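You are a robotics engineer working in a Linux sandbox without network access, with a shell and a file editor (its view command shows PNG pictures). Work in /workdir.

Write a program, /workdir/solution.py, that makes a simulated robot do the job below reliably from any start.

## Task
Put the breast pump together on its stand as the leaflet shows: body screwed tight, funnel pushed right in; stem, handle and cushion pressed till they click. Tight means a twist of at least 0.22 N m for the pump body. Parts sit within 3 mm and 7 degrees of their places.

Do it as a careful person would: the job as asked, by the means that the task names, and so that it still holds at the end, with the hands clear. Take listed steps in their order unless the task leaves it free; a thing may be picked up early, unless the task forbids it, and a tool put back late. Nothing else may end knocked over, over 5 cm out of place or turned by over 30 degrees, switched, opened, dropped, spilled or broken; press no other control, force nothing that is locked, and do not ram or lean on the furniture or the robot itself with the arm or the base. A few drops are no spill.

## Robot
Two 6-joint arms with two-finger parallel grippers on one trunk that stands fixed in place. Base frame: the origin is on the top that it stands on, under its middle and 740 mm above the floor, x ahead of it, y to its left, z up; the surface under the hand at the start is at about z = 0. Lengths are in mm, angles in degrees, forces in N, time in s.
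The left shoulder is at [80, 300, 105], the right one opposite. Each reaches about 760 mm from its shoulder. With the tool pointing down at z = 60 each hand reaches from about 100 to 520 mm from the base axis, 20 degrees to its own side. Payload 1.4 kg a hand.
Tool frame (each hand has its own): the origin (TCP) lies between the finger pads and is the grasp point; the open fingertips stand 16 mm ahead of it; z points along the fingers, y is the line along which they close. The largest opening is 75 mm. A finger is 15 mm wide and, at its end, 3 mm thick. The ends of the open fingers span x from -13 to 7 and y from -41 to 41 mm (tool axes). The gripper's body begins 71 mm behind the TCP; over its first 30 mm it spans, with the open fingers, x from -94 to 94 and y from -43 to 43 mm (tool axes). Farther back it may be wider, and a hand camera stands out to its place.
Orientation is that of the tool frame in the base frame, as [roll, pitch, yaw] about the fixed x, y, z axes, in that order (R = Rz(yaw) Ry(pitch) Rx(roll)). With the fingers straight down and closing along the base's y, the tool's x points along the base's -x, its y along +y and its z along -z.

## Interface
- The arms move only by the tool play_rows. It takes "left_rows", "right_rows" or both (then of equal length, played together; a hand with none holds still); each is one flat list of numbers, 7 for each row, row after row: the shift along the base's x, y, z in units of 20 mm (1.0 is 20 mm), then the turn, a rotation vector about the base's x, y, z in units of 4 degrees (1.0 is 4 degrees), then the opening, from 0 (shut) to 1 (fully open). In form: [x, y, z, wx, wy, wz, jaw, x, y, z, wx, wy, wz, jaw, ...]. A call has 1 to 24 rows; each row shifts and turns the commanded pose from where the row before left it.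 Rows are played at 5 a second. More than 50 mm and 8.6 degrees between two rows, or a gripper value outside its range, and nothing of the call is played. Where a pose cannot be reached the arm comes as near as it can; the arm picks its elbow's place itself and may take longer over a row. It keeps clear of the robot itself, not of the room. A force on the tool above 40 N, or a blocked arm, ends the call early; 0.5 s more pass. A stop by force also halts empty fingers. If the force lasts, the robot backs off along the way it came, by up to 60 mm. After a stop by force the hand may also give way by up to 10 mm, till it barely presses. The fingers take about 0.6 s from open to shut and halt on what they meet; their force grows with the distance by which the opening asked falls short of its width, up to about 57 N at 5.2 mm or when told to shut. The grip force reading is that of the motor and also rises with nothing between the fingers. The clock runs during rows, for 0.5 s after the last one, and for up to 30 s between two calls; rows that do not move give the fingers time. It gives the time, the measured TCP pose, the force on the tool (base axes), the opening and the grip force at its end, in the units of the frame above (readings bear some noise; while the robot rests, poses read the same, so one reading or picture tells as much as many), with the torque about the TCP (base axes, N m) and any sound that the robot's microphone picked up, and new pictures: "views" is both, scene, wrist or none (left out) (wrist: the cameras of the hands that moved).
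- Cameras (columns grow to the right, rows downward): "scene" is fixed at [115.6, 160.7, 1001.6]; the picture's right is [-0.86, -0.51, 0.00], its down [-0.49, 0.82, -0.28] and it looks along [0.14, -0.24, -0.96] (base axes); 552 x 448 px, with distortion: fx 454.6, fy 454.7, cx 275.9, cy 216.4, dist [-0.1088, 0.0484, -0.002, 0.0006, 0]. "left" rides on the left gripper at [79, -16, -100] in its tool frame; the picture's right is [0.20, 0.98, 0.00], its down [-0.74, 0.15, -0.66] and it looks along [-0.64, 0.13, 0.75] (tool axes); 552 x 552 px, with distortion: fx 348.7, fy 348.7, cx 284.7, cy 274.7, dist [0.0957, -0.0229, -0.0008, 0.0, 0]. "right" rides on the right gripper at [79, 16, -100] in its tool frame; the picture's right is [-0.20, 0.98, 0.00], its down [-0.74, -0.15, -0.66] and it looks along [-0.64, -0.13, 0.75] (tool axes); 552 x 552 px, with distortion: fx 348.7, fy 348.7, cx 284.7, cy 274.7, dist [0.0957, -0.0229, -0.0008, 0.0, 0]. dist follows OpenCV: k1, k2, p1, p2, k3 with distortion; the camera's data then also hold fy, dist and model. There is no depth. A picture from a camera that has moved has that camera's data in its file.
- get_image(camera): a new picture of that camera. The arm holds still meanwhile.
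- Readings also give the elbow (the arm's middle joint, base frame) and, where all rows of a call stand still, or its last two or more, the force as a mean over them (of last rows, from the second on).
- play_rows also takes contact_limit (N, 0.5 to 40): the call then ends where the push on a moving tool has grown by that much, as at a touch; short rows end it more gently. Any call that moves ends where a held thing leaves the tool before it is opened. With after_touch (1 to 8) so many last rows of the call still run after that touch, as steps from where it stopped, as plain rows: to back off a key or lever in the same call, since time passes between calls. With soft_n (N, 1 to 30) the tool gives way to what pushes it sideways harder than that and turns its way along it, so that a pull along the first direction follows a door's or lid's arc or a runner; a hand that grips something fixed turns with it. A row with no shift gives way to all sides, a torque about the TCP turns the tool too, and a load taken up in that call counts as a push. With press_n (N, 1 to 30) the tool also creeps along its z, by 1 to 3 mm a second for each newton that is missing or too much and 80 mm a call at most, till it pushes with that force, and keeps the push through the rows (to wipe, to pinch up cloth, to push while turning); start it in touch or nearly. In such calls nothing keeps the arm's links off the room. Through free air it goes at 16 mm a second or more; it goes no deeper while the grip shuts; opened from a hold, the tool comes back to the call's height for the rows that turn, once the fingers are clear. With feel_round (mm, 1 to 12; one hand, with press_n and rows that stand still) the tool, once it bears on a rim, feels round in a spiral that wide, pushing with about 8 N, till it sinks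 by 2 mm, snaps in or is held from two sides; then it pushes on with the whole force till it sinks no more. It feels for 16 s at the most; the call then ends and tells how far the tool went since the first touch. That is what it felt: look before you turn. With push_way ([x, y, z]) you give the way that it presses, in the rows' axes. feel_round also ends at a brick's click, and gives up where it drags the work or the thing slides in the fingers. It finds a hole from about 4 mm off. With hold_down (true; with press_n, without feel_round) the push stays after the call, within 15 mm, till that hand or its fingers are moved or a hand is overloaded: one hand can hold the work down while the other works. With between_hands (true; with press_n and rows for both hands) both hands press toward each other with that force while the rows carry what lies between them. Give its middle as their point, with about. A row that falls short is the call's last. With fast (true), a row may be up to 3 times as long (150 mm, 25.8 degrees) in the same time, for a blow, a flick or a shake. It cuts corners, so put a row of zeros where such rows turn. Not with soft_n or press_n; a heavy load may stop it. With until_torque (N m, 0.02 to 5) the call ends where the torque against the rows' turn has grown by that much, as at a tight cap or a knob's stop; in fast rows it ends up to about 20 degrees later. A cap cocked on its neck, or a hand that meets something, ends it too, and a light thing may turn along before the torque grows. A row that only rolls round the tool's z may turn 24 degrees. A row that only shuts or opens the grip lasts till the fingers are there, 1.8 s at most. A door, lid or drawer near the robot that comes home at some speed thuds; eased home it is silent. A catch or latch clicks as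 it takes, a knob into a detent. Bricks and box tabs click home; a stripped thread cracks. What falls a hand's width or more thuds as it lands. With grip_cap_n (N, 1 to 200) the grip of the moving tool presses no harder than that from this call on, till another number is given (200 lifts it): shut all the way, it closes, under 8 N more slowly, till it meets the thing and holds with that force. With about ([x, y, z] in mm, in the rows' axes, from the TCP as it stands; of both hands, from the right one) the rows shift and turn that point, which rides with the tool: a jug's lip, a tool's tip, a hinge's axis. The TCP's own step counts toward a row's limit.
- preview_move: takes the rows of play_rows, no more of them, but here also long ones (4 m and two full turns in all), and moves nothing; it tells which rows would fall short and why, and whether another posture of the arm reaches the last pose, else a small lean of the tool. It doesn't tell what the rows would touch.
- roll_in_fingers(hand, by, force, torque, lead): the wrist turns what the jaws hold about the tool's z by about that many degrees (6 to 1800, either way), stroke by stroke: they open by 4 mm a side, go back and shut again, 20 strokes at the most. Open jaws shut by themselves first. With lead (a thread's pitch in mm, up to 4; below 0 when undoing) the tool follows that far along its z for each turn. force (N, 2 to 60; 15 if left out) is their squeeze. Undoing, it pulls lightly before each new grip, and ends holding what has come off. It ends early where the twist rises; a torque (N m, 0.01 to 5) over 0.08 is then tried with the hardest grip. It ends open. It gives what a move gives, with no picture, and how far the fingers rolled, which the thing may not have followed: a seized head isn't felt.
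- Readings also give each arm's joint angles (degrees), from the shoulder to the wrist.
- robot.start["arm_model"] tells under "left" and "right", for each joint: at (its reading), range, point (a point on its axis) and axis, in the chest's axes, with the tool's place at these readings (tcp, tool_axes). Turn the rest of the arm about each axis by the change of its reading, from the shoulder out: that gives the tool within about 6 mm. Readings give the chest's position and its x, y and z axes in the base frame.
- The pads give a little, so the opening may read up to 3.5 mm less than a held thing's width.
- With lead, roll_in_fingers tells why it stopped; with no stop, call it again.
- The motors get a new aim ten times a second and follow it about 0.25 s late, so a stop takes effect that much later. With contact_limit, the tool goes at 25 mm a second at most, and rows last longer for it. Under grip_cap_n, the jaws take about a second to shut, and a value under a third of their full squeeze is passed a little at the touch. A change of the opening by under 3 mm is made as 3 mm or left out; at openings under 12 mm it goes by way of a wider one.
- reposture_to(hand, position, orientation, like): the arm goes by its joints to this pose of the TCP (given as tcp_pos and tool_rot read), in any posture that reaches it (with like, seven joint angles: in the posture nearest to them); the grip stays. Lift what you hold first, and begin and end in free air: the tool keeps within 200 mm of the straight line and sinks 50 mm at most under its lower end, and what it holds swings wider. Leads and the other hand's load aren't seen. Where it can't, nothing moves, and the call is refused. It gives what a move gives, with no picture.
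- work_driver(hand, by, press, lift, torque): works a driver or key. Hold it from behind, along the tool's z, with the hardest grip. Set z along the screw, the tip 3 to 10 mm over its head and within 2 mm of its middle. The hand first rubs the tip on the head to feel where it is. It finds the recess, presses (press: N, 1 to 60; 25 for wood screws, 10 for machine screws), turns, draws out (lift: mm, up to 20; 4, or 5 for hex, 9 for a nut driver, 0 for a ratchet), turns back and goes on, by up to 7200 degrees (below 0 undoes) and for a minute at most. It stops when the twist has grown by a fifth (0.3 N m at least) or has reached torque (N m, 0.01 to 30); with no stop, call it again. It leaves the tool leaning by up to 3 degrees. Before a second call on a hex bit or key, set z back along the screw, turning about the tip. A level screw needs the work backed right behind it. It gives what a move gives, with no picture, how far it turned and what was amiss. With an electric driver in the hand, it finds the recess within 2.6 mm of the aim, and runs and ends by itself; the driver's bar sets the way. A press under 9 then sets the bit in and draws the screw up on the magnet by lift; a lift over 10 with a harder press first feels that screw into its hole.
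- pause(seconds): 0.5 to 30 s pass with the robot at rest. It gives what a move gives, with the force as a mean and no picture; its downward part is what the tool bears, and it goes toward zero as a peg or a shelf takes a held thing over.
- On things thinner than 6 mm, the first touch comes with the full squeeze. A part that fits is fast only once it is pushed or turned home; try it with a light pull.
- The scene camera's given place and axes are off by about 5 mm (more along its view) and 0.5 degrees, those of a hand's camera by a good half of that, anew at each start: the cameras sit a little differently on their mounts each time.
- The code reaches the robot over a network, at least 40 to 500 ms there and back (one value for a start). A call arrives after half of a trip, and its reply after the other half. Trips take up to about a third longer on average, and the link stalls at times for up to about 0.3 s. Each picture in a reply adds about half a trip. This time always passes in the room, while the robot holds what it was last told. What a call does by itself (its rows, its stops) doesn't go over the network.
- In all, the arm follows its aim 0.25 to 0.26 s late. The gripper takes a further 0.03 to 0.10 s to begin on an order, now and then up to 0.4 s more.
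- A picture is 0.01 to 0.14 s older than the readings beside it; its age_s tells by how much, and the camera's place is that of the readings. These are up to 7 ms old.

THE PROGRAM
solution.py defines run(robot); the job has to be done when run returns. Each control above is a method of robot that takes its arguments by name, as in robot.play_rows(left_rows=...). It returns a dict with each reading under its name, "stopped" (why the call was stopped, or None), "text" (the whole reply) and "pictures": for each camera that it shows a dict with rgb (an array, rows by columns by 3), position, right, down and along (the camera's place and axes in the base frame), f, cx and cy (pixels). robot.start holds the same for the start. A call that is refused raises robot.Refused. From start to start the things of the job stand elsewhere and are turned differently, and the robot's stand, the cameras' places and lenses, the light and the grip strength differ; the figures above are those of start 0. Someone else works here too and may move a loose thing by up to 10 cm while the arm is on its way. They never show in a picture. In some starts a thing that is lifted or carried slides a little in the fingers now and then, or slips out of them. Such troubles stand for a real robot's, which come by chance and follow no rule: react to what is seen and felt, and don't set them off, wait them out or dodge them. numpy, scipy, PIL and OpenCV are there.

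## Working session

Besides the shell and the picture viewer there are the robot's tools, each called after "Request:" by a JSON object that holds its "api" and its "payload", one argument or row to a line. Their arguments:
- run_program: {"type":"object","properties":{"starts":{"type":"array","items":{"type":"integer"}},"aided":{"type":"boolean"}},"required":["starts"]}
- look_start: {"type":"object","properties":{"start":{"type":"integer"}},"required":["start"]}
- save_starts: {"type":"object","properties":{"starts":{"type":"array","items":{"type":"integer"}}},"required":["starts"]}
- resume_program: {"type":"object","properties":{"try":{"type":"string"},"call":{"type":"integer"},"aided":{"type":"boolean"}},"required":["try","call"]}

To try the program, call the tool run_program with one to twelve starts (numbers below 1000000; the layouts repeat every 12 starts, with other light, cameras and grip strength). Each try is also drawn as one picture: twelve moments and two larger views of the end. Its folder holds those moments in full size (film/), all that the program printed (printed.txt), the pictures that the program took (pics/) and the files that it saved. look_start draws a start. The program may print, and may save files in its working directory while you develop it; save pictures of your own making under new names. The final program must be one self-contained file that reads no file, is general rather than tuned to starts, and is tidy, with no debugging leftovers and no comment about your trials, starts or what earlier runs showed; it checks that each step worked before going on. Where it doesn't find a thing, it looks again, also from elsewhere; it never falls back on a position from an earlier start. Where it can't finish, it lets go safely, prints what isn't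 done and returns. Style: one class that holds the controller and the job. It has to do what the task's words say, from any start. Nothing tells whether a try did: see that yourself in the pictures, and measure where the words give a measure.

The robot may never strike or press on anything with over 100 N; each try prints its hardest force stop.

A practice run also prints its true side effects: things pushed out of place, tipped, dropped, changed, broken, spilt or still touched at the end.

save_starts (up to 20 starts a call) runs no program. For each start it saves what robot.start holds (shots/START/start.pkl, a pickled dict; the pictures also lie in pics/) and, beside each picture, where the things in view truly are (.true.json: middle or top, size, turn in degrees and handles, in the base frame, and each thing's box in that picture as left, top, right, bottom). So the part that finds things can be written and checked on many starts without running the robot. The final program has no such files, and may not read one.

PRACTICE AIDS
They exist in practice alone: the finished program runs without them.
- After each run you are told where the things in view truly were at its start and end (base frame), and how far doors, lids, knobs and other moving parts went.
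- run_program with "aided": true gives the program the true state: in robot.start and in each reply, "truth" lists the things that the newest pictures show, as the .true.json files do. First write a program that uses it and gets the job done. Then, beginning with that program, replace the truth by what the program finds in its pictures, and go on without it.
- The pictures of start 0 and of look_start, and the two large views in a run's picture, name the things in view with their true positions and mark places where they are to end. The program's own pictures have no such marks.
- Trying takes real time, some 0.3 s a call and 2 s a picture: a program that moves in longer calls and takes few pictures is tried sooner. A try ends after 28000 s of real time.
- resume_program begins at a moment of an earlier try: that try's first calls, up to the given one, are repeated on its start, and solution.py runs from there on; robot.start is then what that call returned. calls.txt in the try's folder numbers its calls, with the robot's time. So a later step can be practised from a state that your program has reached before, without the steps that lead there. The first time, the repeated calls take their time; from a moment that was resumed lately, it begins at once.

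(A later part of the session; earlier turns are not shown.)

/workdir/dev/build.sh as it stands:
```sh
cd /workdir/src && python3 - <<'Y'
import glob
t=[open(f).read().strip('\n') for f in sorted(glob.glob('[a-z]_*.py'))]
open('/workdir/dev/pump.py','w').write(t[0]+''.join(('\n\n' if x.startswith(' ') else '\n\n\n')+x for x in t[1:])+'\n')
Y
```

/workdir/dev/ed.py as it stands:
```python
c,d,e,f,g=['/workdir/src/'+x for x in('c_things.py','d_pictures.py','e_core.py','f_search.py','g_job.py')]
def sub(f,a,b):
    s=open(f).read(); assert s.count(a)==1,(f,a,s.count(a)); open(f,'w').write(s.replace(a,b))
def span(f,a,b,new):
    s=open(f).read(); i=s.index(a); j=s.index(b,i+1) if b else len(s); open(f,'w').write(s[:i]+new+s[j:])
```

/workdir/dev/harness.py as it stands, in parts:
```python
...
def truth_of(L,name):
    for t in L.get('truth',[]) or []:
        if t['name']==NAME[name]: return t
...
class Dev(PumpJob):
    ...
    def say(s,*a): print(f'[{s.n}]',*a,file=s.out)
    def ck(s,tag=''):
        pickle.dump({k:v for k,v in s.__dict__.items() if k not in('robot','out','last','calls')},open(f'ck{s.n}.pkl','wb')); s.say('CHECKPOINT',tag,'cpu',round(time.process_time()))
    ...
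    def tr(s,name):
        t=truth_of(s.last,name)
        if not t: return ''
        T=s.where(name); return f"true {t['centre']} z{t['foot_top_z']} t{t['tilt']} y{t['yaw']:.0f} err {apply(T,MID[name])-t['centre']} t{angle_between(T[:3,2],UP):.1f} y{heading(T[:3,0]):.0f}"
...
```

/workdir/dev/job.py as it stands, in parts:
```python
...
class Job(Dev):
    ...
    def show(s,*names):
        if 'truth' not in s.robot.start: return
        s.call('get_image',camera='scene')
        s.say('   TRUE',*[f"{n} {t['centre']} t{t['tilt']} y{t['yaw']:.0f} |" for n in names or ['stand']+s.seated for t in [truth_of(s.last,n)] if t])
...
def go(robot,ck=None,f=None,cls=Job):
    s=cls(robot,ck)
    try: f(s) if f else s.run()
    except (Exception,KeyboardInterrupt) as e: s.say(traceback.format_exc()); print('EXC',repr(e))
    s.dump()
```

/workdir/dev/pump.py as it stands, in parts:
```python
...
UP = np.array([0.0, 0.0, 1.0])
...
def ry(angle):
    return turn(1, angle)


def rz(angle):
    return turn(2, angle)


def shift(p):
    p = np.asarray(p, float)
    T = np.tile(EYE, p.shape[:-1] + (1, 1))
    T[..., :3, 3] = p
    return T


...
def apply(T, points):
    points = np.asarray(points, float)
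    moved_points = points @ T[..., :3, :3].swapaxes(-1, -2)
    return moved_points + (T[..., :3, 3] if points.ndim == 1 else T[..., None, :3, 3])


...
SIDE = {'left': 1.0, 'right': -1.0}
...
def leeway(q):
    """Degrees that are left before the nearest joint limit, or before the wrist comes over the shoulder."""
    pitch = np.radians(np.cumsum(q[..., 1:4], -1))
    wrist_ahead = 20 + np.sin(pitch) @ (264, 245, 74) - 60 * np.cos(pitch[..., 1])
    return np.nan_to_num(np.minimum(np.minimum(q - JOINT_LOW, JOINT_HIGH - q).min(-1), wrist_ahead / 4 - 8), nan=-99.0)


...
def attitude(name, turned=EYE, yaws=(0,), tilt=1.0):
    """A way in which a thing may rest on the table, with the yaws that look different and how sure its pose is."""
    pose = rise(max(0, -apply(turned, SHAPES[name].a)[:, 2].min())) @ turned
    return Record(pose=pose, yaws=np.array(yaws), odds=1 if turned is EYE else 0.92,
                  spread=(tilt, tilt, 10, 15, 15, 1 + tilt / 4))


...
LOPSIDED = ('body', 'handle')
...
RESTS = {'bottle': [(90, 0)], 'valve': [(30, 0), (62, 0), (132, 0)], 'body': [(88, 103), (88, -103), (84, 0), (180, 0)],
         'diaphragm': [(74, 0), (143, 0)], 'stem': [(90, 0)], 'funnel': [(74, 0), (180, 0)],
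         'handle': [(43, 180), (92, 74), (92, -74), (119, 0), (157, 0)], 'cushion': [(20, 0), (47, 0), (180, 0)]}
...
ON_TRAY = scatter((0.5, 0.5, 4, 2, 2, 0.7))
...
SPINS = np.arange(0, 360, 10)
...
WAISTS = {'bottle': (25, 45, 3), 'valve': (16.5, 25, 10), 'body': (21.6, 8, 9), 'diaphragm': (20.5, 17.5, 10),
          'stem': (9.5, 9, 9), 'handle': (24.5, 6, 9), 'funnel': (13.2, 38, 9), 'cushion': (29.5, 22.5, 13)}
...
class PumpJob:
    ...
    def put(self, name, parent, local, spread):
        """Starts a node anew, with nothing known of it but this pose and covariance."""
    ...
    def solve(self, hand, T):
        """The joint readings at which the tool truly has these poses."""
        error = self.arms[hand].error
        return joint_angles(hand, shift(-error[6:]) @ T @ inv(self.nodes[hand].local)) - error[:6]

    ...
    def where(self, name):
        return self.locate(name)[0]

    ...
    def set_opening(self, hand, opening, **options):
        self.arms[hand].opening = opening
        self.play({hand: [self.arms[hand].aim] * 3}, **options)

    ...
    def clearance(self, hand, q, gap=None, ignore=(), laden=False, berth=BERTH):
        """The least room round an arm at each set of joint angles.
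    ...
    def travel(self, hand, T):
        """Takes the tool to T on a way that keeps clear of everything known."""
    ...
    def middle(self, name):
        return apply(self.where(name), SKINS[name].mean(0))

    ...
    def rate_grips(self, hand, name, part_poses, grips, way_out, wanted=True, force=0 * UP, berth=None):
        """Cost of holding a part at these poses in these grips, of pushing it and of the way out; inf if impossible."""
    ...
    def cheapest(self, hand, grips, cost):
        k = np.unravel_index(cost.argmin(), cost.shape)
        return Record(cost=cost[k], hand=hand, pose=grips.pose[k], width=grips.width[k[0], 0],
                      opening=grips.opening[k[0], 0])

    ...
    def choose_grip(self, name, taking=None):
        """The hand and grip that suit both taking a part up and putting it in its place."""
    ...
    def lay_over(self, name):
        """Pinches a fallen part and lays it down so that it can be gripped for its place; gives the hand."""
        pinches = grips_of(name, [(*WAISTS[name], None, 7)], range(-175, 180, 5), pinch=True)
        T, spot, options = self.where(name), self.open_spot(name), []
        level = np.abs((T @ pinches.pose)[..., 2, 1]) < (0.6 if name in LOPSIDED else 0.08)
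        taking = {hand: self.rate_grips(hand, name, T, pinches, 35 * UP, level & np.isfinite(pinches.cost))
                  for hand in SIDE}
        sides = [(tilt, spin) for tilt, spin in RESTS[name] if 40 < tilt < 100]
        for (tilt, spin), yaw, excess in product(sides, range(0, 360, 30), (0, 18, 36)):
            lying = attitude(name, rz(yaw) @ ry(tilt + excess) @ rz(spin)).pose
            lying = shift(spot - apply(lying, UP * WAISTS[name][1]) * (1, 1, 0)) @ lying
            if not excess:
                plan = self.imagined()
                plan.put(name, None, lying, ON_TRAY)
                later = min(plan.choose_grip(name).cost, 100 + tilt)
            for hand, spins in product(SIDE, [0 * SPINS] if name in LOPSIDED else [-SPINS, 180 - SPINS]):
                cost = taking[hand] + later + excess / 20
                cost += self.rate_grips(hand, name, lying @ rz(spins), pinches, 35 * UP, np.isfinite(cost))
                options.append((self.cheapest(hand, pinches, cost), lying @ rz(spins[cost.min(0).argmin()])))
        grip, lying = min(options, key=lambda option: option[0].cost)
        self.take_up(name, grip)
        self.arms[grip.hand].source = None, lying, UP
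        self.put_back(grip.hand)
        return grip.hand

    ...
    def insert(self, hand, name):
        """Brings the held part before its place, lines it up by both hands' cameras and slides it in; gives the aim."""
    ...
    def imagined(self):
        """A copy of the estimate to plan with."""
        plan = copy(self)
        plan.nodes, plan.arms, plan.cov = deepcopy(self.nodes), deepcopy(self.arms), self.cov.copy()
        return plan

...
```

```bash
cd /workdir; python3 - <<'E'
import sys; sys.path.insert(0,'dev')
from ed import *
span(g,"        sides = [(tilt, spin)","        grip, lying = min(",'''        sides = [(tilt, spin) for tilt, spin in RESTS[name] if 40 < tilt < 100]
        for (rest, spin), yaw, tilt in product(sides, range(0, 360, 30), (0, 80, 100)):
            lying = attitude(name, rz(yaw) @ ry(max(tilt, rest)) @ rz(spin)).pose
            lying = shift(spot - apply(lying, UP * WAISTS[name][1]) * (1, 1, 0)) @ lying
            if not tilt:
                plan = self.imagined()
                plan.put(name, None, lying, ON_TRAY)
                later = plan.choose_grip(name).cost
            for hand, spins in product(SIDE, [0 * SPINS] if name in LOPSIDED else [-SPINS, 180 - SPINS]):
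                cost = taking[hand] + later + max(tilt - rest, 0) / 20
                cost += self.rate_grips(hand, name, lying @ rz(spins), pinches, 35 * UP, np.isfinite(cost))
                options.append((self.cheapest(hand, pinches, cost), lying @ rz(spins[cost.min(0).argmin()])))
''')
E
sh dev/build.sh; awk 'length>120' dev/pump.py; cd dev; (for p in cushion funnel valve body; do python3 fallen.py $p 1 4; done > /tmp/fa.txt 2>&1 &  for p in stem handle diaphragm bottle; do python3 fallen.py $p 1 4; done > /tmp/fb.txt 2>&1; wait); cat /tmp/fa.txt /tmp/fb.txt | grep -c ok;  grep -v ^trouble /tmp/fa.txt /tmp/fb.txt -h | grep -v "\[\] ok"
```

```text
73
cushion (20, 0) layout 5 [ 401. -118.    0.] [(47, 47)] ok 8s
cushion (180, 0) layout 5 [ 357. -202.    0.] [(100, 47)] ok 7s
cushion (180, 0) layout 7 [240. 110.   0.] [] there is no way to grip the cushion 6s
cushion (180, 0) layout 10 [ 332. -126.    4.] [(100, 47)] ok 6s
cushion (180, 0) layout 2 [ 299. -108.    0.] [] there is no way to grip the cushion 5s
funnel (180, 0) layout 6 [253.  52.   0.] [(80, 74)] ok 6s
funnel (180, 0) layout 3 [ 261. -131.    0.] [(100, 74)] ok 6s
funnel (180, 0) layout 5 [ 360. -179.    0.] [(100, 74)] ok 5s
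funnel (180, 0) layout 8 [ 316. -181.    0.] [(100, 74)] ok 6s
valve (132, 0) layout 5 [345.  92.   0.] [(62, 62)] ok 4s
valve (132, 0) layout 5 [327. 104.   0.] [(62, 62)] ok 5s
valve (132, 0) layout 9 [280.  15.   0.] [(62, 62)] ok 5s
valve (132, 0) layout 8 [216. 214.   0.] [] there is no way to grip the valve 4s
body (180, 0) layout 8 [433.  71.   0.] [(88, 88)] ok 6s
body (180, 0) layout 9 [369. 224.   4.] [(88, 88)] ok 5s
body (180, 0) layout 5 [293.  66.   0.] [(88, 88)] ok 6s
body (180, 0) layout 1 [398.  71.   0.] [(88, 88)] ok 6s
stem (90, 0) layout 5 [ 398. -116.    0.] [(90, 90)] ok 4s
stem (90, 0) layout 0 [ 340. -248.    4.] [] there is no way to grip the stem 3s
handle (43, 180) layout 5 [ 390. -204.    0.] [(43, 43)] ok 6s
handle (92, 74) layout 6 [334. -64.   4.] [] there is no way to grip the handle 5s
handle (92, -74) layout 5 [ 390. -182.    0.] [] there is no way to grip the handle 5s
handle (119, 0) layout 9 [ 363. -113.    0.] [(100, 92)] ok 6s
handle (157, 0) layout 10 [ 421. -163.    4.] [(100, 92)] ok 5s
handle (92, 74) layout 3 [ 248. -128.    0.] [] there is no way to grip the handle 6s
handle (92, -74) layout 8 [ 332. -206.    0.] [(92, 92)] ok 6s
handle (119, 0) layout 0 [ 411. -215.    0.] [] there is no way to grip the handle 5s
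handle (157, 0) layout 7 [331. -24.   0.] [(100, 92)] ok 6s
handle (92, 74) layout 4 [220.  91.   0.] [] there is no way to grip the handle 5s
handle (92, -74) layout 1 [ 425. -325.    4.] [(92, 92)] ok 6s
handle (119, 0) layout 1 [ 395. -189.    0.] [(100, 92)] ok 6s
handle (157, 0) layout 8 [ 343. -210.    0.] [(100, 92)] ok 6s
handle (43, 180) layout 9 [ 364. -181.    4.] [] there is no way to grip the handle 5s
handle (92, 74) layout 9 [343.  17.   0.] [(92, 92)] ok 6s
handle (92, -74) layout 6 [255.  99.   0.] [(92, 92)] ok 6s
handle (119, 0) layout 1 [ 381. -155.    0.] [(100, 92)] ok 6s
handle (157, 0) layout 5 [ 476. -134.    0.] [] there is no way to grip the handle 5s
diaphragm (74, 0) layout 5 [ 399. -106.    0.] [(74, 74)] ok 6s
diaphragm (143, 0) layout 6 [173. 116.   0.] [(74, 74)] ok 5s
diaphragm (143, 0) layout 0 [ 352. -126.    0.] [(74, 74)] ok 5s
diaphragm (143, 0) layout 2 [ 246. -113.    0.] [(74, 74)] ok 5s
diaphragm (143, 0) layout 3 [307. -56.   0.] [(100, 74)] ok 5s
bottle (90, 0) layout 6 [306. 446.   4.] [(90, 90)] ok 5s
bottle (90, 0) layout 5 [380.  65.   0.] [(90, 90)] ok 3s
```

```bash
cd /workdir; cat > dev/x_drop.py <<'E'
from job import *
STANDS=np.array([(407,-47),(341,-38),(357,-36),(223,-57),(298,152),(390,-48),(307,202),(265,183),(305,-36),(313,-48),(397,180),(415,212)])
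class X(Job):
    todo=()
    def insert(s,hand,name):
        if name in s.todo:
            s.todo=[n for n in s.todo if n!=name]; rng=np.random.default_rng(s.n); T=s.where(hand); a,b=s.middle(name),s.middle('stand')
            for _ in range(30):
                d=(b-a)*(1,1,0)*rng.uniform(.35,.7)+UP*rng.uniform(30,80); P=shift(d)@T; q=s.solve(hand,P)
                if leeway(q)>3 and s.clearance(hand,q[None],75,laden=True)[0]>12 and norm((a+d-b)[:2])>75: break
            s.travel(hand,P); s.say('DROP',name,s.middle(name)); s.set_opening(hand,min(75,s.arms[hand].width+20)); s.set_opening(hand,0); s.show(name); s.ck('dropped '+name)
        return super().insert(hand,name)
    def lay_over(s,name):
        s.say('LAY',name,s.tr(name)); h=super().lay_over(name); s.show(name); return h
def start(robot,plan):
    k=norm(STANDS-truth_of(robot.start,'stand')['centre'][:2],axis=1).argmin(); X.todo=plan[k]; go(robot,cls=X)
E
cat > solution.py <<'E'
import sys; sys.path.insert(0,'/workdir/dev')
from x_drop import *
def run(robot): start(robot,{0:['bottle','stem','funnel'],1:['valve','handle','cushion'],2:['body','diaphragm','funnel'],4:['diaphragm','handle','cushion'],5:['bottle','body','stem'],10:['stem','handle','funnel']})
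E
cat dev/lg.sh
```

```text
# usage: lg.sh run from to [grep -v pattern]
awk -v a=$2 -v b=$3 '{ if (match($0,/^\[[0-9]+\]/)) n=substr($0,2,RLENGTH-2)+0; if (n>=a && n<=b) print }' /workdir/runs/$1*/log.txt | grep -v -E "${4:-hidden}" | sed -E 's/ +/ /g; s/\[ /[/g; s/\.0\b//g' | cut -c1-${W:-200}
```

Request:
{"api": "run_program", "payload": {
  "starts": [12,13,14,16,17,22],
  "aided": true
}}

```text
start 12: the program ran to its end; ended at 57 s after 25 calls; force stops 0; side effects: none; picture: runs/066_start12/film.png
truly, at the start (base frame, mm): pump stand middle [407.0, -47.0, 12.0], turned -99.0 degrees; milk collecting bottle middle [405.0, 180.0, 52.0], turned -90.0 degrees; duckbill valve middle [316.0, 194.0, 23.0], turned -164.0 degrees; pump diaphragm middle [294.0, -163.0, 15.0], turned -10.0 degrees; pump funnel middle [354.0, -282.0, 39.0], turned -91.0 degrees; pump body middle [395.0, 285.0, 51.0], turned -90.0 degrees; pull stem middle [276.0, -338.0, 21.0], turned -91.0 degrees; pump handle middle [415.0, -355.0, 56.0], turned -91.0 degrees; funnel cushion middle [339.0, -384.0, 19.0], turned -91.0 degrees; blue drying tray middle [348.0, -334.0, 53.0], turned -91.0 degrees; grey drying tray middle [350.0, 240.0, 16.0], turned -90.0 degrees; folded blue t-shirt middle [594.0, 344.0, 30.0], turned 91.0 degrees; folded grey t-shirt middle [598.0, 351.0, 10.0], turned 89.0 degrees; yellow whale t-shirt middle [604.0, -447.0, 33.0], its own corners (two of the hem, then the upper outer ends) [[692.0, -412.0, 13.0], [610.0, -407.0, 2.0], [527.0, -379.0, 4.0], [639.0, -539.0, 1.0]], the middle of its top edge [523.0, -485.0, 6.0], 21% lying open; breast pump leaflet middle [621.0, 5.0, 133.0], turned -87.0 degrees
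truly, at the end (base frame, mm): pump stand middle [407.0, -47.0, 12.0], turned -99.0 degrees; milk collecting bottle middle [355.0, -1.0, 25.0], turned -57.0 degrees; duckbill valve middle [316.0, 194.0, 23.0], turned -164.0 degrees; pump diaphragm middle [294.0, -163.0, 15.0], turned -10.0 degrees; pump funnel middle [354.0, -282.0, 39.0], turned -91.0 degrees; pump body middle [395.0, 285.0, 51.0], turned -90.0 degrees; pull stem middle [276.0, -338.0, 21.0], turned -91.0 degrees; pump handle middle [415.0, -355.0, 56.0], turned -91.0 degrees; funnel cushion middle [339.0, -384.0, 19.0], turned -91.0 degrees; blue drying tray middle [348.0, -334.0, 53.0], turned -91.0 degrees; grey drying tray middle [350.0, 240.0, 16.0], turned -90.0 degrees; folded blue t-shirt middle [594.0, 344.0, 30.0], turned 91.0 degrees; folded grey t-shirt middle [598.0, 351.0, 10.0], turned 89.0 degrees; yellow whale t-shirt middle [604.0, -447.0, 33.0], its own corners (two of the hem, then the upper outer ends) [[692.0, -412.0, 13.0], [610.0, -407.0, 2.0], [527.0, -379.0, 4.0], [639.0, -539.0, 1.0]], the middle of its top edge [523.0, -485.0, 6.0], 21% lying open
trouble: the bottle has got away
trouble: there is no way to grip the bottle
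trouble: there is no way to grip the bottle
trouble: there is no way to grip the bottle
trouble: there is no way to grip the bottle
trouble: there is no way to grip the bottle
Stopped, since there is no way to grip the bottle. Not done: bottle in place, valve in place, body in place, body tight, port turned to the hands, diaphragm in place, stem in place, handle in place, funnel in place, cushion in place, pump upright

start 13: the program ran to its end; ended at 1137 s after 701 calls; force stops 3, the hardest at 45 N; side effects: none; picture: runs/066_start13/film.png
truly, at the start (base frame, mm): pump stand middle [341.0, -38.0, 12.0], turned 69.0 degrees; milk collecting bottle middle [404.0, 177.0, 52.0], turned -92.0 degrees; duckbill valve middle [335.0, 228.0, 23.0], turned 166.0 degrees; pump diaphragm middle [244.0, -186.0, 15.0], turned 170.0 degrees; pump funnel middle [356.0, -290.0, 39.0], turned -91.0 degrees; pump body middle [397.0, 283.0, 51.0], turned -92.0 degrees; pull stem middle [278.0, -345.0, 21.0], turned -91.0 degrees; pump handle middle [417.0, -363.0, 56.0], turned -91.0 degrees; funnel cushion middle [341.0, -391.0, 19.0], turned -91.0 degrees; blue drying tray middle [350.0, -341.0, 53.0], turned -91.0 degrees; grey drying tray middle [351.0, 238.0, 16.0], turned -92.0 degrees; folded blue t-shirt middle [594.0, 344.0, 30.0], turned 91.0 degrees; folded grey t-shirt middle [598.0, 351.0, 10.0], turned 89.0 degrees; yellow whale t-shirt middle [604.0, -447.0, 33.0], its own corners (two of the hem, then the upper outer ends) [[692.0, -412.0, 13.0], [610.0, -407.0, 2.0], [527.0, -379.0, 4.0], [639.0, -539.0, 1.0]], the middle of its top edge [523.0, -485.0, 6.0], 21% lying open; breast pump leaflet middle [616.0, -56.0, 133.0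], turned -93.0 degrees
truly, at the end (base frame, mm): pump stand middle [334.0, -44.0, 12.0], turned 64.0 degrees; milk collecting bottle middle [334.0, -43.0, 53.0], turned 95.0 degrees; pump funnel middle [295.0, -78.0, 164.0], turned -49.0 degrees; pump body middle [326.0, -50.0, 136.0], turned 42.0 degrees; pull stem middle [334.0, -43.0, 201.0], turned -49.0 degrees; pump handle middle [351.0, -29.0, 145.0], turned 41.0 degrees; funnel cushion middle [308.0, -131.0, 19.0], turned 156.0 degrees; blue drying tray middle [352.0, -343.0, 53.0], turned -91.0 degrees; grey drying tray middle [351.0, 238.0, 16.0], turned -92.0 degrees; folded blue t-shirt middle [594.0, 344.0, 30.0], turned 91.0 degrees; folded grey t-shirt middle [598.0, 351.0, 10.0], turned 89.0 degrees; yellow whale t-shirt middle [604.0, -447.0, 33.0], its own corners (two of the hem, then the upper outer ends) [[692.0, -412.0, 13.0], [610.0, -407.0, 2.0], [527.0, -379.0, 4.0], [639.0, -539.0, 1.0]], the middle of its top edge [523.0, -485.0, 6.0], 21% lying open
trouble: the valve has got away
trouble: the right arm cannot reach that far
trouble: the cushion has got away
trouble: the cushion is not home
trouble: the cushion is not home
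trouble: the cushion is not home
trouble: the cushion is not home
trouble: the cushion is not home
Stopped, since the cushion is not home. Not done: cushion in place, pump upright

start 14: the program ran to its end; ended at 1344 s after 708 calls; force stops 0; side effects: none; picture: runs/066_start14/film.png
truly, at the start (base frame, mm): pump stand middle [357.0, -36.0, 12.0], turned 11.0 degrees; milk collecting bottle middle [342.0, 235.0, 52.0], turned -93.0 degrees; duckbill valve middle [254.0, 161.0, 19.0], turned 124.0 degrees; pump diaphragm middle [222.0, -118.0, 15.0], turned 139.0 degrees; pump funnel middle [320.0, -228.0, 39.0], turned -91.0 degrees; pump body middle [337.0, 341.0, 51.0], turned -93.0 degrees; pull stem middle [242.0, -284.0, 21.0], turned -91.0 degrees; pump handle middle [382.0, -301.0, 56.0], turned -91.0 degrees; funnel cushion middle [306.0, -330.0, 19.0], turned -91.0 degrees; blue drying tray middle [314.0, -280.0, 53.0], turned -91.0 degrees; grey drying tray middle [290.0, 298.0, 16.0], turned -93.0 degrees; folded blue t-shirt middle [544.0, 394.0, 30.0], turned 91.0 degrees; yellow whale t-shirt middle [554.0, -397.0, 33.0], its own corners (two of the hem, then the upper outer ends) [[642.0, -362.0, 13.0], [560.0, -357.0, 2.0], [477.0, -329.0, 4.0], [589.0, -489.0, 1.0]], the middle of its top edge [473.0, -435.0, 6.0], 21% lying open; folded grey t-shirt middle [548.0, 401.0, 10.0], turned 89.0 degrees; breast pump leaflet middle [583.0, -30.0, 133.0], turned -87.0 degrees
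truly, at the end (base frame, mm): pump stand middle [334.0, 206.0, 44.0], turned 0.0 degrees; milk collecting bottle middle [346.0, 249.0, 40.0], turned -17.0 degrees; pump funnel middle [212.0, -88.0, 20.0], turned 17.0 degrees; pump body middle [359.0, 332.0, 37.0], turned -18.0 degrees; pull stem middle [387.0, 392.0, 27.0], turned -8.0 degrees; pump handle middle [391.0, 331.0, 25.0], turned -17.0 degrees; funnel cushion middle [306.0, -330.0, 19.0], turned -91.0 degrees; grey drying tray middle [290.0, 298.0, 16.0], turned -93.0 degrees; blue drying tray middle [314.0, -280.0, 53.0], turned -91.0 degrees; folded blue t-shirt middle [544.0, 394.0, 30.0], turned 91.0 degrees; yellow whale t-shirt middle [554.0, -397.0, 33.0], its own corners (two of the hem, then the upper outer ends) [[642.0, -362.0, 13.0], [560.0, -357.0, 2.0], [477.0, -329.0, 4.0], [589.0, -489.0, 1.0]], the middle of its top edge [473.0, -435.0, 6.0], 21% lying open; folded grey t-shirt middle [548.0, 401.0, 10.0], turned 89.0 degrees
trouble: the body has got away
trouble: the diaphragm has got away
trouble: the funnel has got away
trouble: the funnel is not where it was
trouble: the body is not where it was
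trouble: the stand is nowhere to be seen
trouble: the stand is nowhere to be seen
trouble: the stand is nowhere to be seen
Stopped, since the stand is nowhere to be seen. Not done: funnel in place, cushion in place, pump upright

start 16: the program ran to its end; ended at 1221 s after 665 calls; force stops 0; side effects: none; picture: runs/066_start16/film.png
truly, at the start (base frame, mm): pump stand middle [298.0, 152.0, 12.0], turned -156.0 degrees; milk collecting bottle middle [344.0, 362.0, 52.0], turned -95.0 degrees; duckbill valve middle [219.0, 373.0, 23.0], turned 88.0 degrees; pump diaphragm middle [160.0, 18.0, 15.0], turned -94.0 degrees; pump funnel middle [317.0, -90.0, 39.0], turned -95.0 degrees; pump body middle [342.0, 468.0, 51.0], turned -95.0 degrees; pull stem middle [236.0, -141.0, 21.0], turned -95.0 degrees; pump handle middle [374.0, -167.0, 56.0], turned -95.0 degrees; funnel cushion middle [296.0, -191.0, 19.0], turned -95.0 degrees; yellow whale t-shirt middle [554.0, -247.0, 33.0], its own corners (two of the hem, then the upper outer ends) [[642.0, -212.0, 13.0], [560.0, -207.0, 2.0], [477.0, -179.0, 4.0], [589.0, -339.0, 1.0]], the middle of its top edge [473.0, -285.0, 6.0], 21% lying open; grey drying tray middle [294.0, 427.0, 16.0], turned -95.0 degrees; blue drying tray middle [308.0, -142.0, 53.0], turned -95.0 degrees; breast pump leaflet middle [566.0, 153.0, 133.0], turned -95.0 degrees; folded blue t-shirt middle [544.0, 544.0, 30.0], turned 91.0 degrees; folded grey t-shirt middle [548.0, 551.0, 10.0], turned 89.0 degrees
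truly, at the end (base frame, mm): pump stand middle [296.0, 156.0, 12.0], turned -159.0 degrees; milk collecting bottle middle [296.0, 156.0, 53.0], turned 161.0 degrees; pump funnel middle [275.0, 108.0, 164.0], turned -57.0 degrees; pump body middle [292.0, 147.0, 136.0], turned 65.0 degrees; pull stem middle [297.0, 156.0, 202.0], turned -44.0 degrees; pump handle middle [306.0, 176.0, 145.0], turned 65.0 degrees; funnel cushion middle [264.0, 85.0, 180.0], turned -51.0 degrees; grey drying tray middle [294.0, 427.0, 16.0], turned -95.0 degrees; blue drying tray middle [307.0, -143.0, 53.0], turned -94.0 degrees; yellow whale t-shirt middle [554.0, -247.0, 33.0], its own corners (two of the hem, then the upper outer ends) [[642.0, -212.0, 13.0], [560.0, -207.0, 2.0], [477.0, -179.0, 4.0], [589.0, -339.0, 1.0]], the middle of its top edge [473.0, -285.0, 6.0], 21% lying open; breast pump leaflet middle [566.0, 153.0, 133.0], turned -95.0 degrees; folded blue t-shirt middle [544.0, 544.0, 30.0], turned 91.0 degrees; folded grey t-shirt middle [548.0, 551.0, 10.0], turned 89.0 degrees
trouble: the diaphragm has got away
trouble: the right arm cannot reach that far
trouble: the cushion has got away
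trouble: the cushion is not home

start 17: the program ran to its end; ended at 1459 s after 272 calls; force stops 0; side effects: none; picture: runs/066_start17/film.png
truly, at the start (base frame, mm): pump stand middle [390.0, -48.0, 12.0], turned -74.0 degrees; milk collecting bottle middle [405.0, 180.0, 52.0], turned -90.0 degrees; duckbill valve middle [291.0, 150.0, 23.0], turned 12.0 degrees; pump diaphragm middle [314.0, -174.0, 15.0], turned -55.0 degrees; pump funnel middle [357.0, -300.0, 39.0], turned -84.0 degrees; pump body middle [395.0, 285.0, 51.0], turned -90.0 degrees; pull stem middle [286.0, -364.0, 21.0], turned -84.0 degrees; pump handle middle [427.0, -365.0, 56.0], turned -84.0 degrees; funnel cushion middle [354.0, -403.0, 19.0], turned -84.0 degrees; blue drying tray middle [357.0, -352.0, 53.0], turned -84.0 degrees; grey drying tray middle [350.0, 240.0, 16.0], turned -90.0 degrees; folded blue t-shirt middle [594.0, 344.0, 30.0], turned 91.0 degrees; folded grey t-shirt middle [598.0, 351.0, 10.0], turned 89.0 degrees; yellow whale t-shirt middle [604.0, -447.0, 33.0], its own corners (two of the hem, then the upper outer ends) [[692.0, -412.0, 13.0], [610.0, -407.0, 2.0], [527.0, -379.0, 4.0], [639.0, -539.0, 1.0]], the middle of its top edge [523.0, -485.0, 6.0], 21% lying open; breast pump leaflet middle [607.0, -82.0, 133.0], turned -90.0 degrees
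truly, at the end (base frame, mm): pump stand middle [390.0, -48.0, 12.0], turned -74.0 degrees; milk collecting bottle middle [390.0, -49.0, 53.0], turned -103.0 degrees; duckbill valve middle [389.0, -48.0, 96.0], turned -10.0 degrees; pump diaphragm middle [314.0, -174.0, 15.0], turned -55.0 degrees; pump funnel middle [357.0, -300.0, 39.0], turned -84.0 degrees; pump body middle [388.0, 201.0, 35.0], turned -89.0 degrees; pull stem middle [286.0, -364.0, 21.0], turned -84.0 degrees; pump handle middle [427.0, -365.0, 56.0], turned -84.0 degrees; funnel cushion middle [354.0, -403.0, 19.0], turned -84.0 degrees; blue drying tray middle [357.0, -352.0, 53.0], turned -84.0 degrees; grey drying tray middle [350.0, 240.0, 16.0], turned -90.0 degrees; folded blue t-shirt middle [594.0, 344.0, 30.0], turned 91.0 degrees; folded grey t-shirt middle [598.0, 351.0, 10.0], turned 89.0 degrees; yellow whale t-shirt middle [604.0, -447.0, 33.0], its own corners (two of the hem, then the upper outer ends) [[692.0, -412.0, 13.0], [610.0, -407.0, 2.0], [527.0, -379.0, 4.0], [639.0, -539.0, 1.0]], the middle of its top edge [523.0, -485.0, 6.0], 21% lying open
trouble: the bottle has got away
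trouble: the body has got away
trouble: the body is not where it was
trouble: the body is not where it was
trouble: the body is not where it was
trouble: the body is not where it was
trouble: there is no way to grip the body
Stopped, since there is no way to grip the body. Not done: body in place, body tight, port turned to the hands, diaphragm in place, stem in place, handle in place, funnel in place, cushion in place, pump upright

start 22: the program ran to its end; ended at 1451 s after 759 calls; force stops 0; side effects: none; picture: runs/066_start22/film.png
truly, at the start (base frame, mm): pump stand middle [397.0, 180.0, 12.0], turned 132.0 degrees; milk collecting bottle middle [394.0, 379.0, 52.0], turned -91.0 degrees; duckbill valve middle [311.0, 335.0, 17.0], turned 177.0 degrees; pump diaphragm middle [206.0, -13.0, 15.0], turned 102.0 degrees; pump funnel middle [355.0, -68.0, 39.0], turned -90.0 degrees; pump body middle [386.0, 485.0, 51.0], turned -91.0 degrees; pull stem middle [278.0, -125.0, 21.0], turned -90.0 degrees; pump handle middle [418.0, -140.0, 56.0], turned -90.0 degrees; funnel cushion middle [342.0, -170.0, 19.0], turned -90.0 degrees; grey drying tray middle [340.0, 440.0, 16.0], turned -91.0 degrees; blue drying tray middle [350.0, -120.0, 53.0], turned -90.0 degrees; yellow whale t-shirt middle [604.0, -247.0, 33.0], its own corners (two of the hem, then the upper outer ends) [[692.0, -212.0, 13.0], [610.0, -207.0, 2.0], [527.0, -179.0, 4.0], [639.0, -339.0, 1.0]], the middle of its top edge [523.0, -285.0, 6.0], 21% lying open; breast pump leaflet middle [636.0, 131.0, 133.0], turned -88.0 degrees; folded blue t-shirt middle [594.0, 544.0, 30.0], turned 91.0 degrees; folded grey t-shirt middle [598.0, 551.0, 10.0], turned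 89.0 degrees
truly, at the end (base frame, mm): pump stand middle [416.0, 190.0, 12.0], turned 130.0 degrees; milk collecting bottle middle [416.0, 189.0, 53.0], turned 158.0 degrees; pump funnel middle [393.0, 143.0, 164.0], turned -71.0 degrees; pump body middle [412.0, 180.0, 136.0], turned 63.0 degrees; pull stem middle [417.0, 190.0, 202.0], turned -68.0 degrees; pump handle middle [426.0, 209.0, 145.0], turned 62.0 degrees; funnel cushion middle [377.0, 110.0, 177.0], turned 69.0 degrees; grey drying tray middle [340.0, 440.0, 16.0], turned -91.0 degrees; blue drying tray middle [350.0, -121.0, 53.0], turned -90.0 degrees; yellow whale t-shirt middle [604.0, -247.0, 33.0], its own corners (two of the hem, then the upper outer ends) [[692.0, -212.0, 13.0], [610.0, -207.0, 2.0], [527.0, -179.0, 4.0], [639.0, -339.0, 1.0]], the middle of its top edge [523.0, -285.0, 6.0], 21% lying open
trouble: the stem has got away
trouble: the handle has got away
trouble: the right arm cannot reach that far
trouble: the cushion is not home
trouble: the cushion is not home
trouble: the cushion has got away
trouble: the cushion is not where it was
trouble: the handle is not where it was
trouble: the cushion has got away
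Stopped, since the cushion has got away. Not done: cushion in place, pump upright
```

```bash
cd /workdir; cp dev/pump_061.py solution.py; cmp solution.py runs/065_start109/solution.py && echo restored; for r in 12 13 14 16 17 22; do echo "== $r"; grep -E "DROP|LAY|TROUBLE|FOUND|dropped|CHECKPOINT" runs/066_start$r/log.txt | sed -E 's/ +/ /g; s/\[ /[/g; s/\.0\b//g' | awk '/DROP/{on=1} on' | cut -c1-190; done
```

```text
restored
== 12
[15] DROP bottle [410.3 34.1 157.4]
[18] CHECKPOINT dropped bottle cpu 8
[19] TROUBLE the bottle has got away [('mount', 1978), ('put_in', 1937), ('insert', 1651), ('check_held', 945), ('lose', 956)]
[21] FOUND bottle scene 0.53 [71.2 197.8 25. ] true [355, -1, 25] z[-9, 59] t90 y-57 err [-282.9 246.8 2.1] t87.5 y85
[21] LAY bottle true [355, -1, 25] z[-9, 59] t90 y-57 err [-282.9 246.8 2.1] t87.5 y85
[21] TROUBLE there is no way to grip the bottle [('mount', 1978), ('put_in', 1935), ('pick', 1539), ('lay_over', 1570), ('take_up', 1517), ('grasp', 1492)]
[22] LAY bottle true [355, -1, 25] z[-9, 59] t90 y-57 err [-282.9 246.8 2.1] t87.5 y85
[22] TROUBLE there is no way to grip the bottle [('mount', 1978), ('put_in', 1935), ('pick', 1539), ('lay_over', 1570), ('take_up', 1517), ('grasp', 1492)]
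[23] LAY bottle true [355, -1, 25] z[-9, 59] t90 y-57 err [-282.9 246.8 2.1] t87.5 y85
[23] TROUBLE there is no way to grip the bottle [('mount', 1978), ('put_in', 1935), ('pick', 1539), ('lay_over', 1570), ('take_up', 1517), ('grasp', 1492)]
[24] LAY bottle true [355, -1, 25] z[-9, 59] t90 y-57 err [-282.9 246.8 2.1] t87.5 y85
[24] TROUBLE there is no way to grip the bottle [('mount', 1978), ('put_in', 1935), ('pick', 1539), ('lay_over', 1570), ('take_up', 1517), ('grasp', 1492)]
[25] LAY bottle true [355, -1, 25] z[-9, 59] t90 y-57 err [-282.9 246.8 2.1] t87.5 y85
[25] TROUBLE there is no way to grip the bottle [('mount', 1978), ('put_in', 1935), ('pick', 1539), ('lay_over', 1570), ('take_up', 1517), ('grasp', 1492)]
== 13
[48] DROP valve [343.8 67.1 126.4]
[51] CHECKPOINT dropped valve cpu 13
[52] TROUBLE the valve has got away [('mount', 1978), ('put_in', 1937), ('insert', 1651), ('check_held', 945), ('lose', 956)]
[54] FOUND valve scene 0.58 [460.1 66.6 3.3] true [455, 82, 11] z[-15, 37] t59 y-167 err [4.8 0.7 1.4] t60.5 y90
[56] FOUND valve left 0.66 [460.1 68.6 1.4] true [455, 82, 11] z[-15, 37] t59 y-167 err [3.8 2.4 -0.1] t59.1 y90
[85] CHECKPOINT mount valve cpu 21
[123] CHECKPOINT mount body cpu 26
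[272] CHECKPOINT screw cpu 37
[276] CHECKPOINT turn_pump cpu 40
[281] FOUND diaphragm left 0.74 [246.3 -186.5 0.6] true [244, -186, 15] z[0, 30] t0 y170 err [2.3 -0.4 0.6] t0.5 y0
[311] CHECKPOINT mount diaphragm cpu 44
[346] CHECKPOINT mount stem cpu 48
[360] TROUBLE the right arm cannot reach that far [('mount', 1978), ('put_in', 1937), ('travel', 1083)]
[388] CHECKPOINT mount handle cpu 52
[444] CHECKPOINT mount funnel cpu 57
[458] DROP cushion [344.6 -218. 124. ]
[461] CHECKPOINT dropped cushion cpu 58
[462] TROUBLE the cushion has got away [('mount', 1978), ('put_in', 1937), ('insert', 1651), ('check_held', 945), ('lose', 956)]
[464] FOUND cushion scene 0.79 [345.2 -218.1 -0. ] true [343, -219, 15] z[0, 29] t0 y-92 err [2.2 0.9 -0.5] t0 y-0
[466] FOUND cushion right 0.73 [344.6 -218.5 0.2] true [343, -219, 15] z[0, 29] t0 y-92 err [1.7 0.5 -0.3] t0.2 y0
[538] TROUBLE the cushion is not home [('mount', 1985)]
[581] TROUBLE the cushion is not home [('mount', 1985)]
[622] TROUBLE the cushion is not home [('mount', 1985)]
[658] TROUBLE the cushion is not home [('mount', 1985)]
[699] TROUBLE the cushion is not home [('mount', 1985)]
== 14
[78] DROP body [346.9 174. 148.9]
[81] CHECKPOINT dropped body cpu 20
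[82] TROUBLE the body has got away [('mount', 1978), ('put_in', 1937), ('insert', 1651), ('check_held', 945), ('lose', 956)]
[84] FOUND body scene 0.60 [285.4 84.7 22. ] true [235, 87, 21] z[-15, 57] t88 y73 err [2.3 1.4 0.5] t87.7 y73
[86] FOUND body right 0.59 [286.7 87.2 22.4] true [235, 87, 21] z[-15, 57] t88 y73 err [3.6 4. 1.7] t87 y72
[116] CHECKPOINT mount body cpu 63
[246] CHECKPOINT screw cpu 74
[262] CHECKPOINT turn_pump cpu 78
[265] FOUND diaphragm right 0.70 [222.5 -116.2 -0.1] true [222, -118, 15] z[0, 30] t0 y139 err [0.6 1.8 -0.1] t0.1 y-0
[274] DROP diaphragm [278.7 -83.9 114.9]
[277] CHECKPOINT dropped diaphragm cpu 79
[278] TROUBLE the diaphragm has got away [('mount', 1978), ('put_in', 1937), ('insert', 1651), ('check_held', 945), ('lose', 956)]
[280] FOUND diaphragm scene 0.78 [277.3 -83.3 0. ] true [276, -85, 15] z[0, 30] t0 y141 err [1.3 1.7 0. ] t0 y-0
[282] FOUND diaphragm right 0.72 [276.8 -83.4 -0.2] true [276, -85, 15] z[0, 30] t0 y141 err [0.9 1.6 -0.2] t0.1 y-0
[312] CHECKPOINT mount diaphragm cpu 84
[354] CHECKPOINT mount stem cpu 88
[396] CHECKPOINT mount handle cpu 92
[410] DROP funnel [330.7 -157.6 119.1]
[413] CHECKPOINT dropped funnel cpu 93
[414] TROUBLE the funnel has got away [('mount', 1978), ('put_in', 1937), ('insert', 1651), ('check_held', 945), ('lose', 956)]
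[416] FOUND funnel scene 0.50 [363.1 -134.6 10.3] true [384, -112, 20] z[-31, 71] t73 y-66 err [4.1 0.2 -0.8] t75.4 y40
[418] LAY funnel true [384, -112, 20] z[-31, 71] t73 y-66 err [0.8 0.4 -1.4] t73.6 y44
[437] TROUBLE the funnel is not where it was [('mount', 1978), ('put_in', 1935), ('pick', 1539), ('examine', 1336), ('miss', 1378)]
[441] FOUND funnel right 0.54 [245.4 -98.9 11.2] true [212, -87, 20] z[-25, 64] t74 y18 err [2.2 0.4 1.2] t73.5 y160
[444] FOUND funnel left 0.69 [245.8 -98.6 12. ] true [212, -87, 20] z[-25, 64] t74 y18 err [2.6 0.7 2.1] t73.3 y160
[459] TROUBLE the body is not where it was [('mount', 1978), ('put_in', 1937), ('insert', 1664), ('miss', 1378)]
[538] TROUBLE the stand is nowhere to be seen [('glance', 1389), ('survey', 1369)]
[617] TROUBLE the stand is nowhere to be seen [('glance', 1389), ('survey', 1369)]
[696] TROUBLE the stand is nowhere to be seen [('glance', 1389), ('survey', 1369)]
== 16
[322] DROP diaphragm [217.7 73.5 123.8]
[325] CHECKPOINT dropped diaphragm cpu 39
[326] TROUBLE the diaphragm has got away [('mount', 1978), ('put_in', 1937), ('insert', 1651), ('check_held', 945), ('lose', 956)]
[328] FOUND diaphragm scene 0.52 [336.2 80.3 -0. ] true [334, 78, 15] z[-14, 44] t143 y-74 err [2.2 2.3 -0. ] t0 y0
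[330] FOUND diaphragm right 0.60 [326.8 80.4 25.5] true [334, 78, 15] z[-14, 44] t143 y-74 err [1.7 0.6 -1.4] t142.7 y-180
[330] LAY diaphragm true [334, 78, 15] z[-14, 44] t143 y-74 err [1.7 0.6 -1.4] t142.7 y-180
[353] FOUND diaphragm left 0.73 [168.1 76.7 0.1] true [167, 79, 15] z[0, 30] t0 y-157 err [1.1 -2.2 0.1] t0.5 y-0
[383] CHECKPOINT mount diaphragm cpu 49
[428] CHECKPOINT mount stem cpu 54
[442] TROUBLE the right arm cannot reach that far [('mount', 1978), ('put_in', 1937), ('travel', 1083)]
[475] CHECKPOINT mount handle cpu 59
[531] CHECKPOINT mount funnel cpu 65
[545] DROP cushion [296.3 -31.7 128. ]
[548] CHECKPOINT dropped cushion cpu 67
[549] TROUBLE the cushion has got away [('mount', 1978), ('put_in', 1937), ('insert', 1651), ('check_held', 945), ('lose', 956)]
[553] FOUND cushion left 0.78 [289.6 -25.1 4.6] true [291, -23, 16] z[-5, 38] t10 y-112 err [-1.9 0.9 2.8] t12.1 y90
[556] FOUND cushion right 0.50 [292.7 -30.1 0.6] true [291, -23, 16] z[-5, 38] t10 y-112 err [1. -3.8 -1.3] t13.4 y119
[624] TROUBLE the cushion is not home [('mount', 1985)]
[659] CHECKPOINT mount cushion cpu 79
[664] CHECKPOINT straighten cpu 79
== 17
[17] DROP bottle [392.7 52.7 163.8]
[20] CHECKPOINT dropped bottle cpu 8
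[21] TROUBLE the bottle has got away [('mount', 1978), ('put_in', 1937), ('insert', 1651), ('check_held', 945), ('lose', 956)]
[23] FOUND bottle scene 0.57 [393.8 50.6 -0. ] true [396, 53, 48] z[0, 96] t0 y-89 err [-2.2 -2.4 -0. ] t0.1 y0
[25] FOUND bottle right 0.75 [397.8 49.6 0.1] true [396, 53, 48] z[0, 96] t0 y-89 err [1.8 -3.2 0.1] t0.3 y1
[55] CHECKPOINT mount bottle cpu 18
[59] FOUND valve right 0.75 [289.8 148.5 4.3] true [291, 150, 23] z[4, 41] t0 y12 err [-1.1 -1.5 -0.2] t0.2 y-0
[90] CHECKPOINT mount valve cpu 22
[103] DROP body [388.3 143.1 163.1]
[106] CHECKPOINT dropped body cpu 24
[107] TROUBLE the body has got away [('mount', 1978), ('put_in', 1937), ('insert', 1651), ('check_held', 945), ('lose', 956)]
[109] FOUND body scene 0.50 [332.3 -377.5 4. ] true [388, 201, 35] z[-22, 92] t63 y-89 err [-57.6 -589.1 16. ] t0 y80
[111] TROUBLE the body is not where it was [('mount', 1978), ('put_in', 1935), ('pick', 1534), ('examine', 1336), ('miss', 1378)]
[114] FOUND blue tray scene 0.55 [351.9 -354.5 0.1] true [357, -352, 53] z[0, 106] t0 y-84 err [-5.1 -2.5 0.1] t0.1 y-84
[137] FOUND body scene 0.45 [382.3 145.7 26.1] true [388, 201, 35] z[-22, 92] t63 y-89 err [10.5 -10. -5.3] t82.4 y175
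[139] TROUBLE the body is not where it was [('mount', 1978), ('put_in', 1935), ('pick', 1534), ('examine', 1336), ('miss', 1378)]
[142] FOUND grey tray scene 0.67 [344.5 236.8 0.1] true [350, 240, 16] z[0, 31] t0 y-90 err [-5.3 -3.1 -0.4] t0.9 y-90
[181] FOUND body scene 0.54 [168.8 -152.5 22.2] true [388, 201, 35] z[-22, 92] t63 y-89 err [-265.6 -340.7 -15.7] t90.5 y-93
[185] TROUBLE the body is not where it was [('mount', 1978), ('put_in', 1935), ('pick', 1534), ('examine', 1336), ('miss', 1378)]
[230] FOUND body left 0.45 [233.3 -698.2 23.1] true [388, 201, 35] z[-22, 92] t63 y-89 err [-197.9 -920.7 -11.6] t86.9 y103
[233] TROUBLE the body is not where it was [('mount', 1978), ('put_in', 1935), ('pick', 1534), ('examine', 1336), ('miss', 1378)]
[268] FOUND body scene 0.44 [67.6 -197.8 22.1] true [388, 201, 35] z[-22, 92] t63 y-89 err [-307.5 -444.8 -6.1] t78.9 y-180
[269] LAY body true [388, 201, 35] z[-22, 92] t63 y-89 err [-307.5 -444.8 -6.1] t78.9 y-180
[271] TROUBLE there is no way to grip the body [('mount', 1978), ('put_in', 1935), ('pick', 1539), ('lay_over', 1570), ('take_up', 1517), ('grasp', 1492)]
== 22
[308] DROP stem [344.4 46.6 121.4]
[311] CHECKPOINT dropped stem cpu 38
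[312] TROUBLE the stem has got away [('mount', 1978), ('put_in', 1937), ('insert', 1651), ('check_held', 945), ('lose', 956)]
[317] FOUND stem left 0.75 [342.8 49.5 -0. ] true [345, 48, 17] z[0, 33] t0 y-94 err [-2.2 1.6 -0.5] t0.1 y0
[319] FOUND stem left 0.67 [342.7 48.8 0. ] true [345, 48, 17] z[0, 33] t0 y-94 err [-2.3 0.9 -0.5] t0.1 y0
[353] CHECKPOINT mount stem cpu 46
[365] DROP handle [409.2 -17.2 192.7]
[368] CHECKPOINT dropped handle cpu 48
[370] TROUBLE the handle has got away [('mount', 1978), ('put_in', 1937), ('insert', 1651), ('check_held', 945), ('lose', 956)]
[372] FOUND handle scene 0.67 [409.6 37.3 16.7] true [410, -1, 12] z[-58, 82] t45 y-91 err [-1.6 1.2 -0.4] t45.4 y-93
[374] FOUND handle left 0.68 [408.8 36.3 17.8] true [410, -1, 12] z[-58, 82] t45 y-91 err [-2.1 0.2 0.4] t45 y-91
[374] LAY handle true [410, -1, 12] z[-58, 82] t45 y-91 err [-2.1 0.2 0.4] t45 y-91
[400] FOUND handle right 0.61 [285.4 81.5 18.2] true [324, 81, 10] z[-60, 80] t43 y0 err [-1.8 0.4 1. ] t42 y-0
[440] CHECKPOINT mount handle cpu 68
[453] TROUBLE the right arm cannot reach that far [('mount', 1978), ('put_in', 1937), ('travel', 1083)]
[509] CHECKPOINT mount funnel cpu 75
[582] TROUBLE the cushion is not home [('mount', 1985)]
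[625] TROUBLE the cushion is not home [('mount', 1985)]
[663] TROUBLE the cushion has got away [('mount', 1980), ('poke', 1779), ('lose', 956)]
[668] FOUND cushion scene 0.55 [197.4 211.4 29. ] true [199, 208, 15] z[0, 29] t180 y-29 err [-1.3 4.1 -0.5] t177 y-30
[670] LAY cushion true [199, 208, 15] z[0, 29] t180 y-29 err [-2.4 2.8 3.5] t179.7 y-30
[692] TROUBLE the cushion is not where it was [('mount', 1978), ('put_in', 1935), ('pick', 1539), ('examine', 1336), ('miss', 1378)]
[694] FOUND cushion scene 0.74 [208.2 249.8 7.4] true [221, 245, 19] z[-17, 54] t47 y92 err [-2.7 3.6 -1.3] t44.6 y-0
[696] FOUND cushion left 0.64 [205.8 248.6 9.1] true [221, 245, 19] z[-17, 54] t47 y92 err [-4.3 2.5 -0.5] t49.2 y1
[749] TROUBLE the handle is not where it was [('mount', 1980), ('poke', 1775), ('press_home', 1735), ('grasp', 1501), ('miss', 1378)]
[752] FOUND stand scene 0.57 [412.4 192.8 0. ] true [416, 190, 12] z[0, 24] t0 y130 err [-3.6 2.8 0. ] t0 y2
[757] TROUBLE the cushion has got away [('mount', 1975), ('is_home', 1963), ('shows_in_place', 1958), ('lose', 956)]
```

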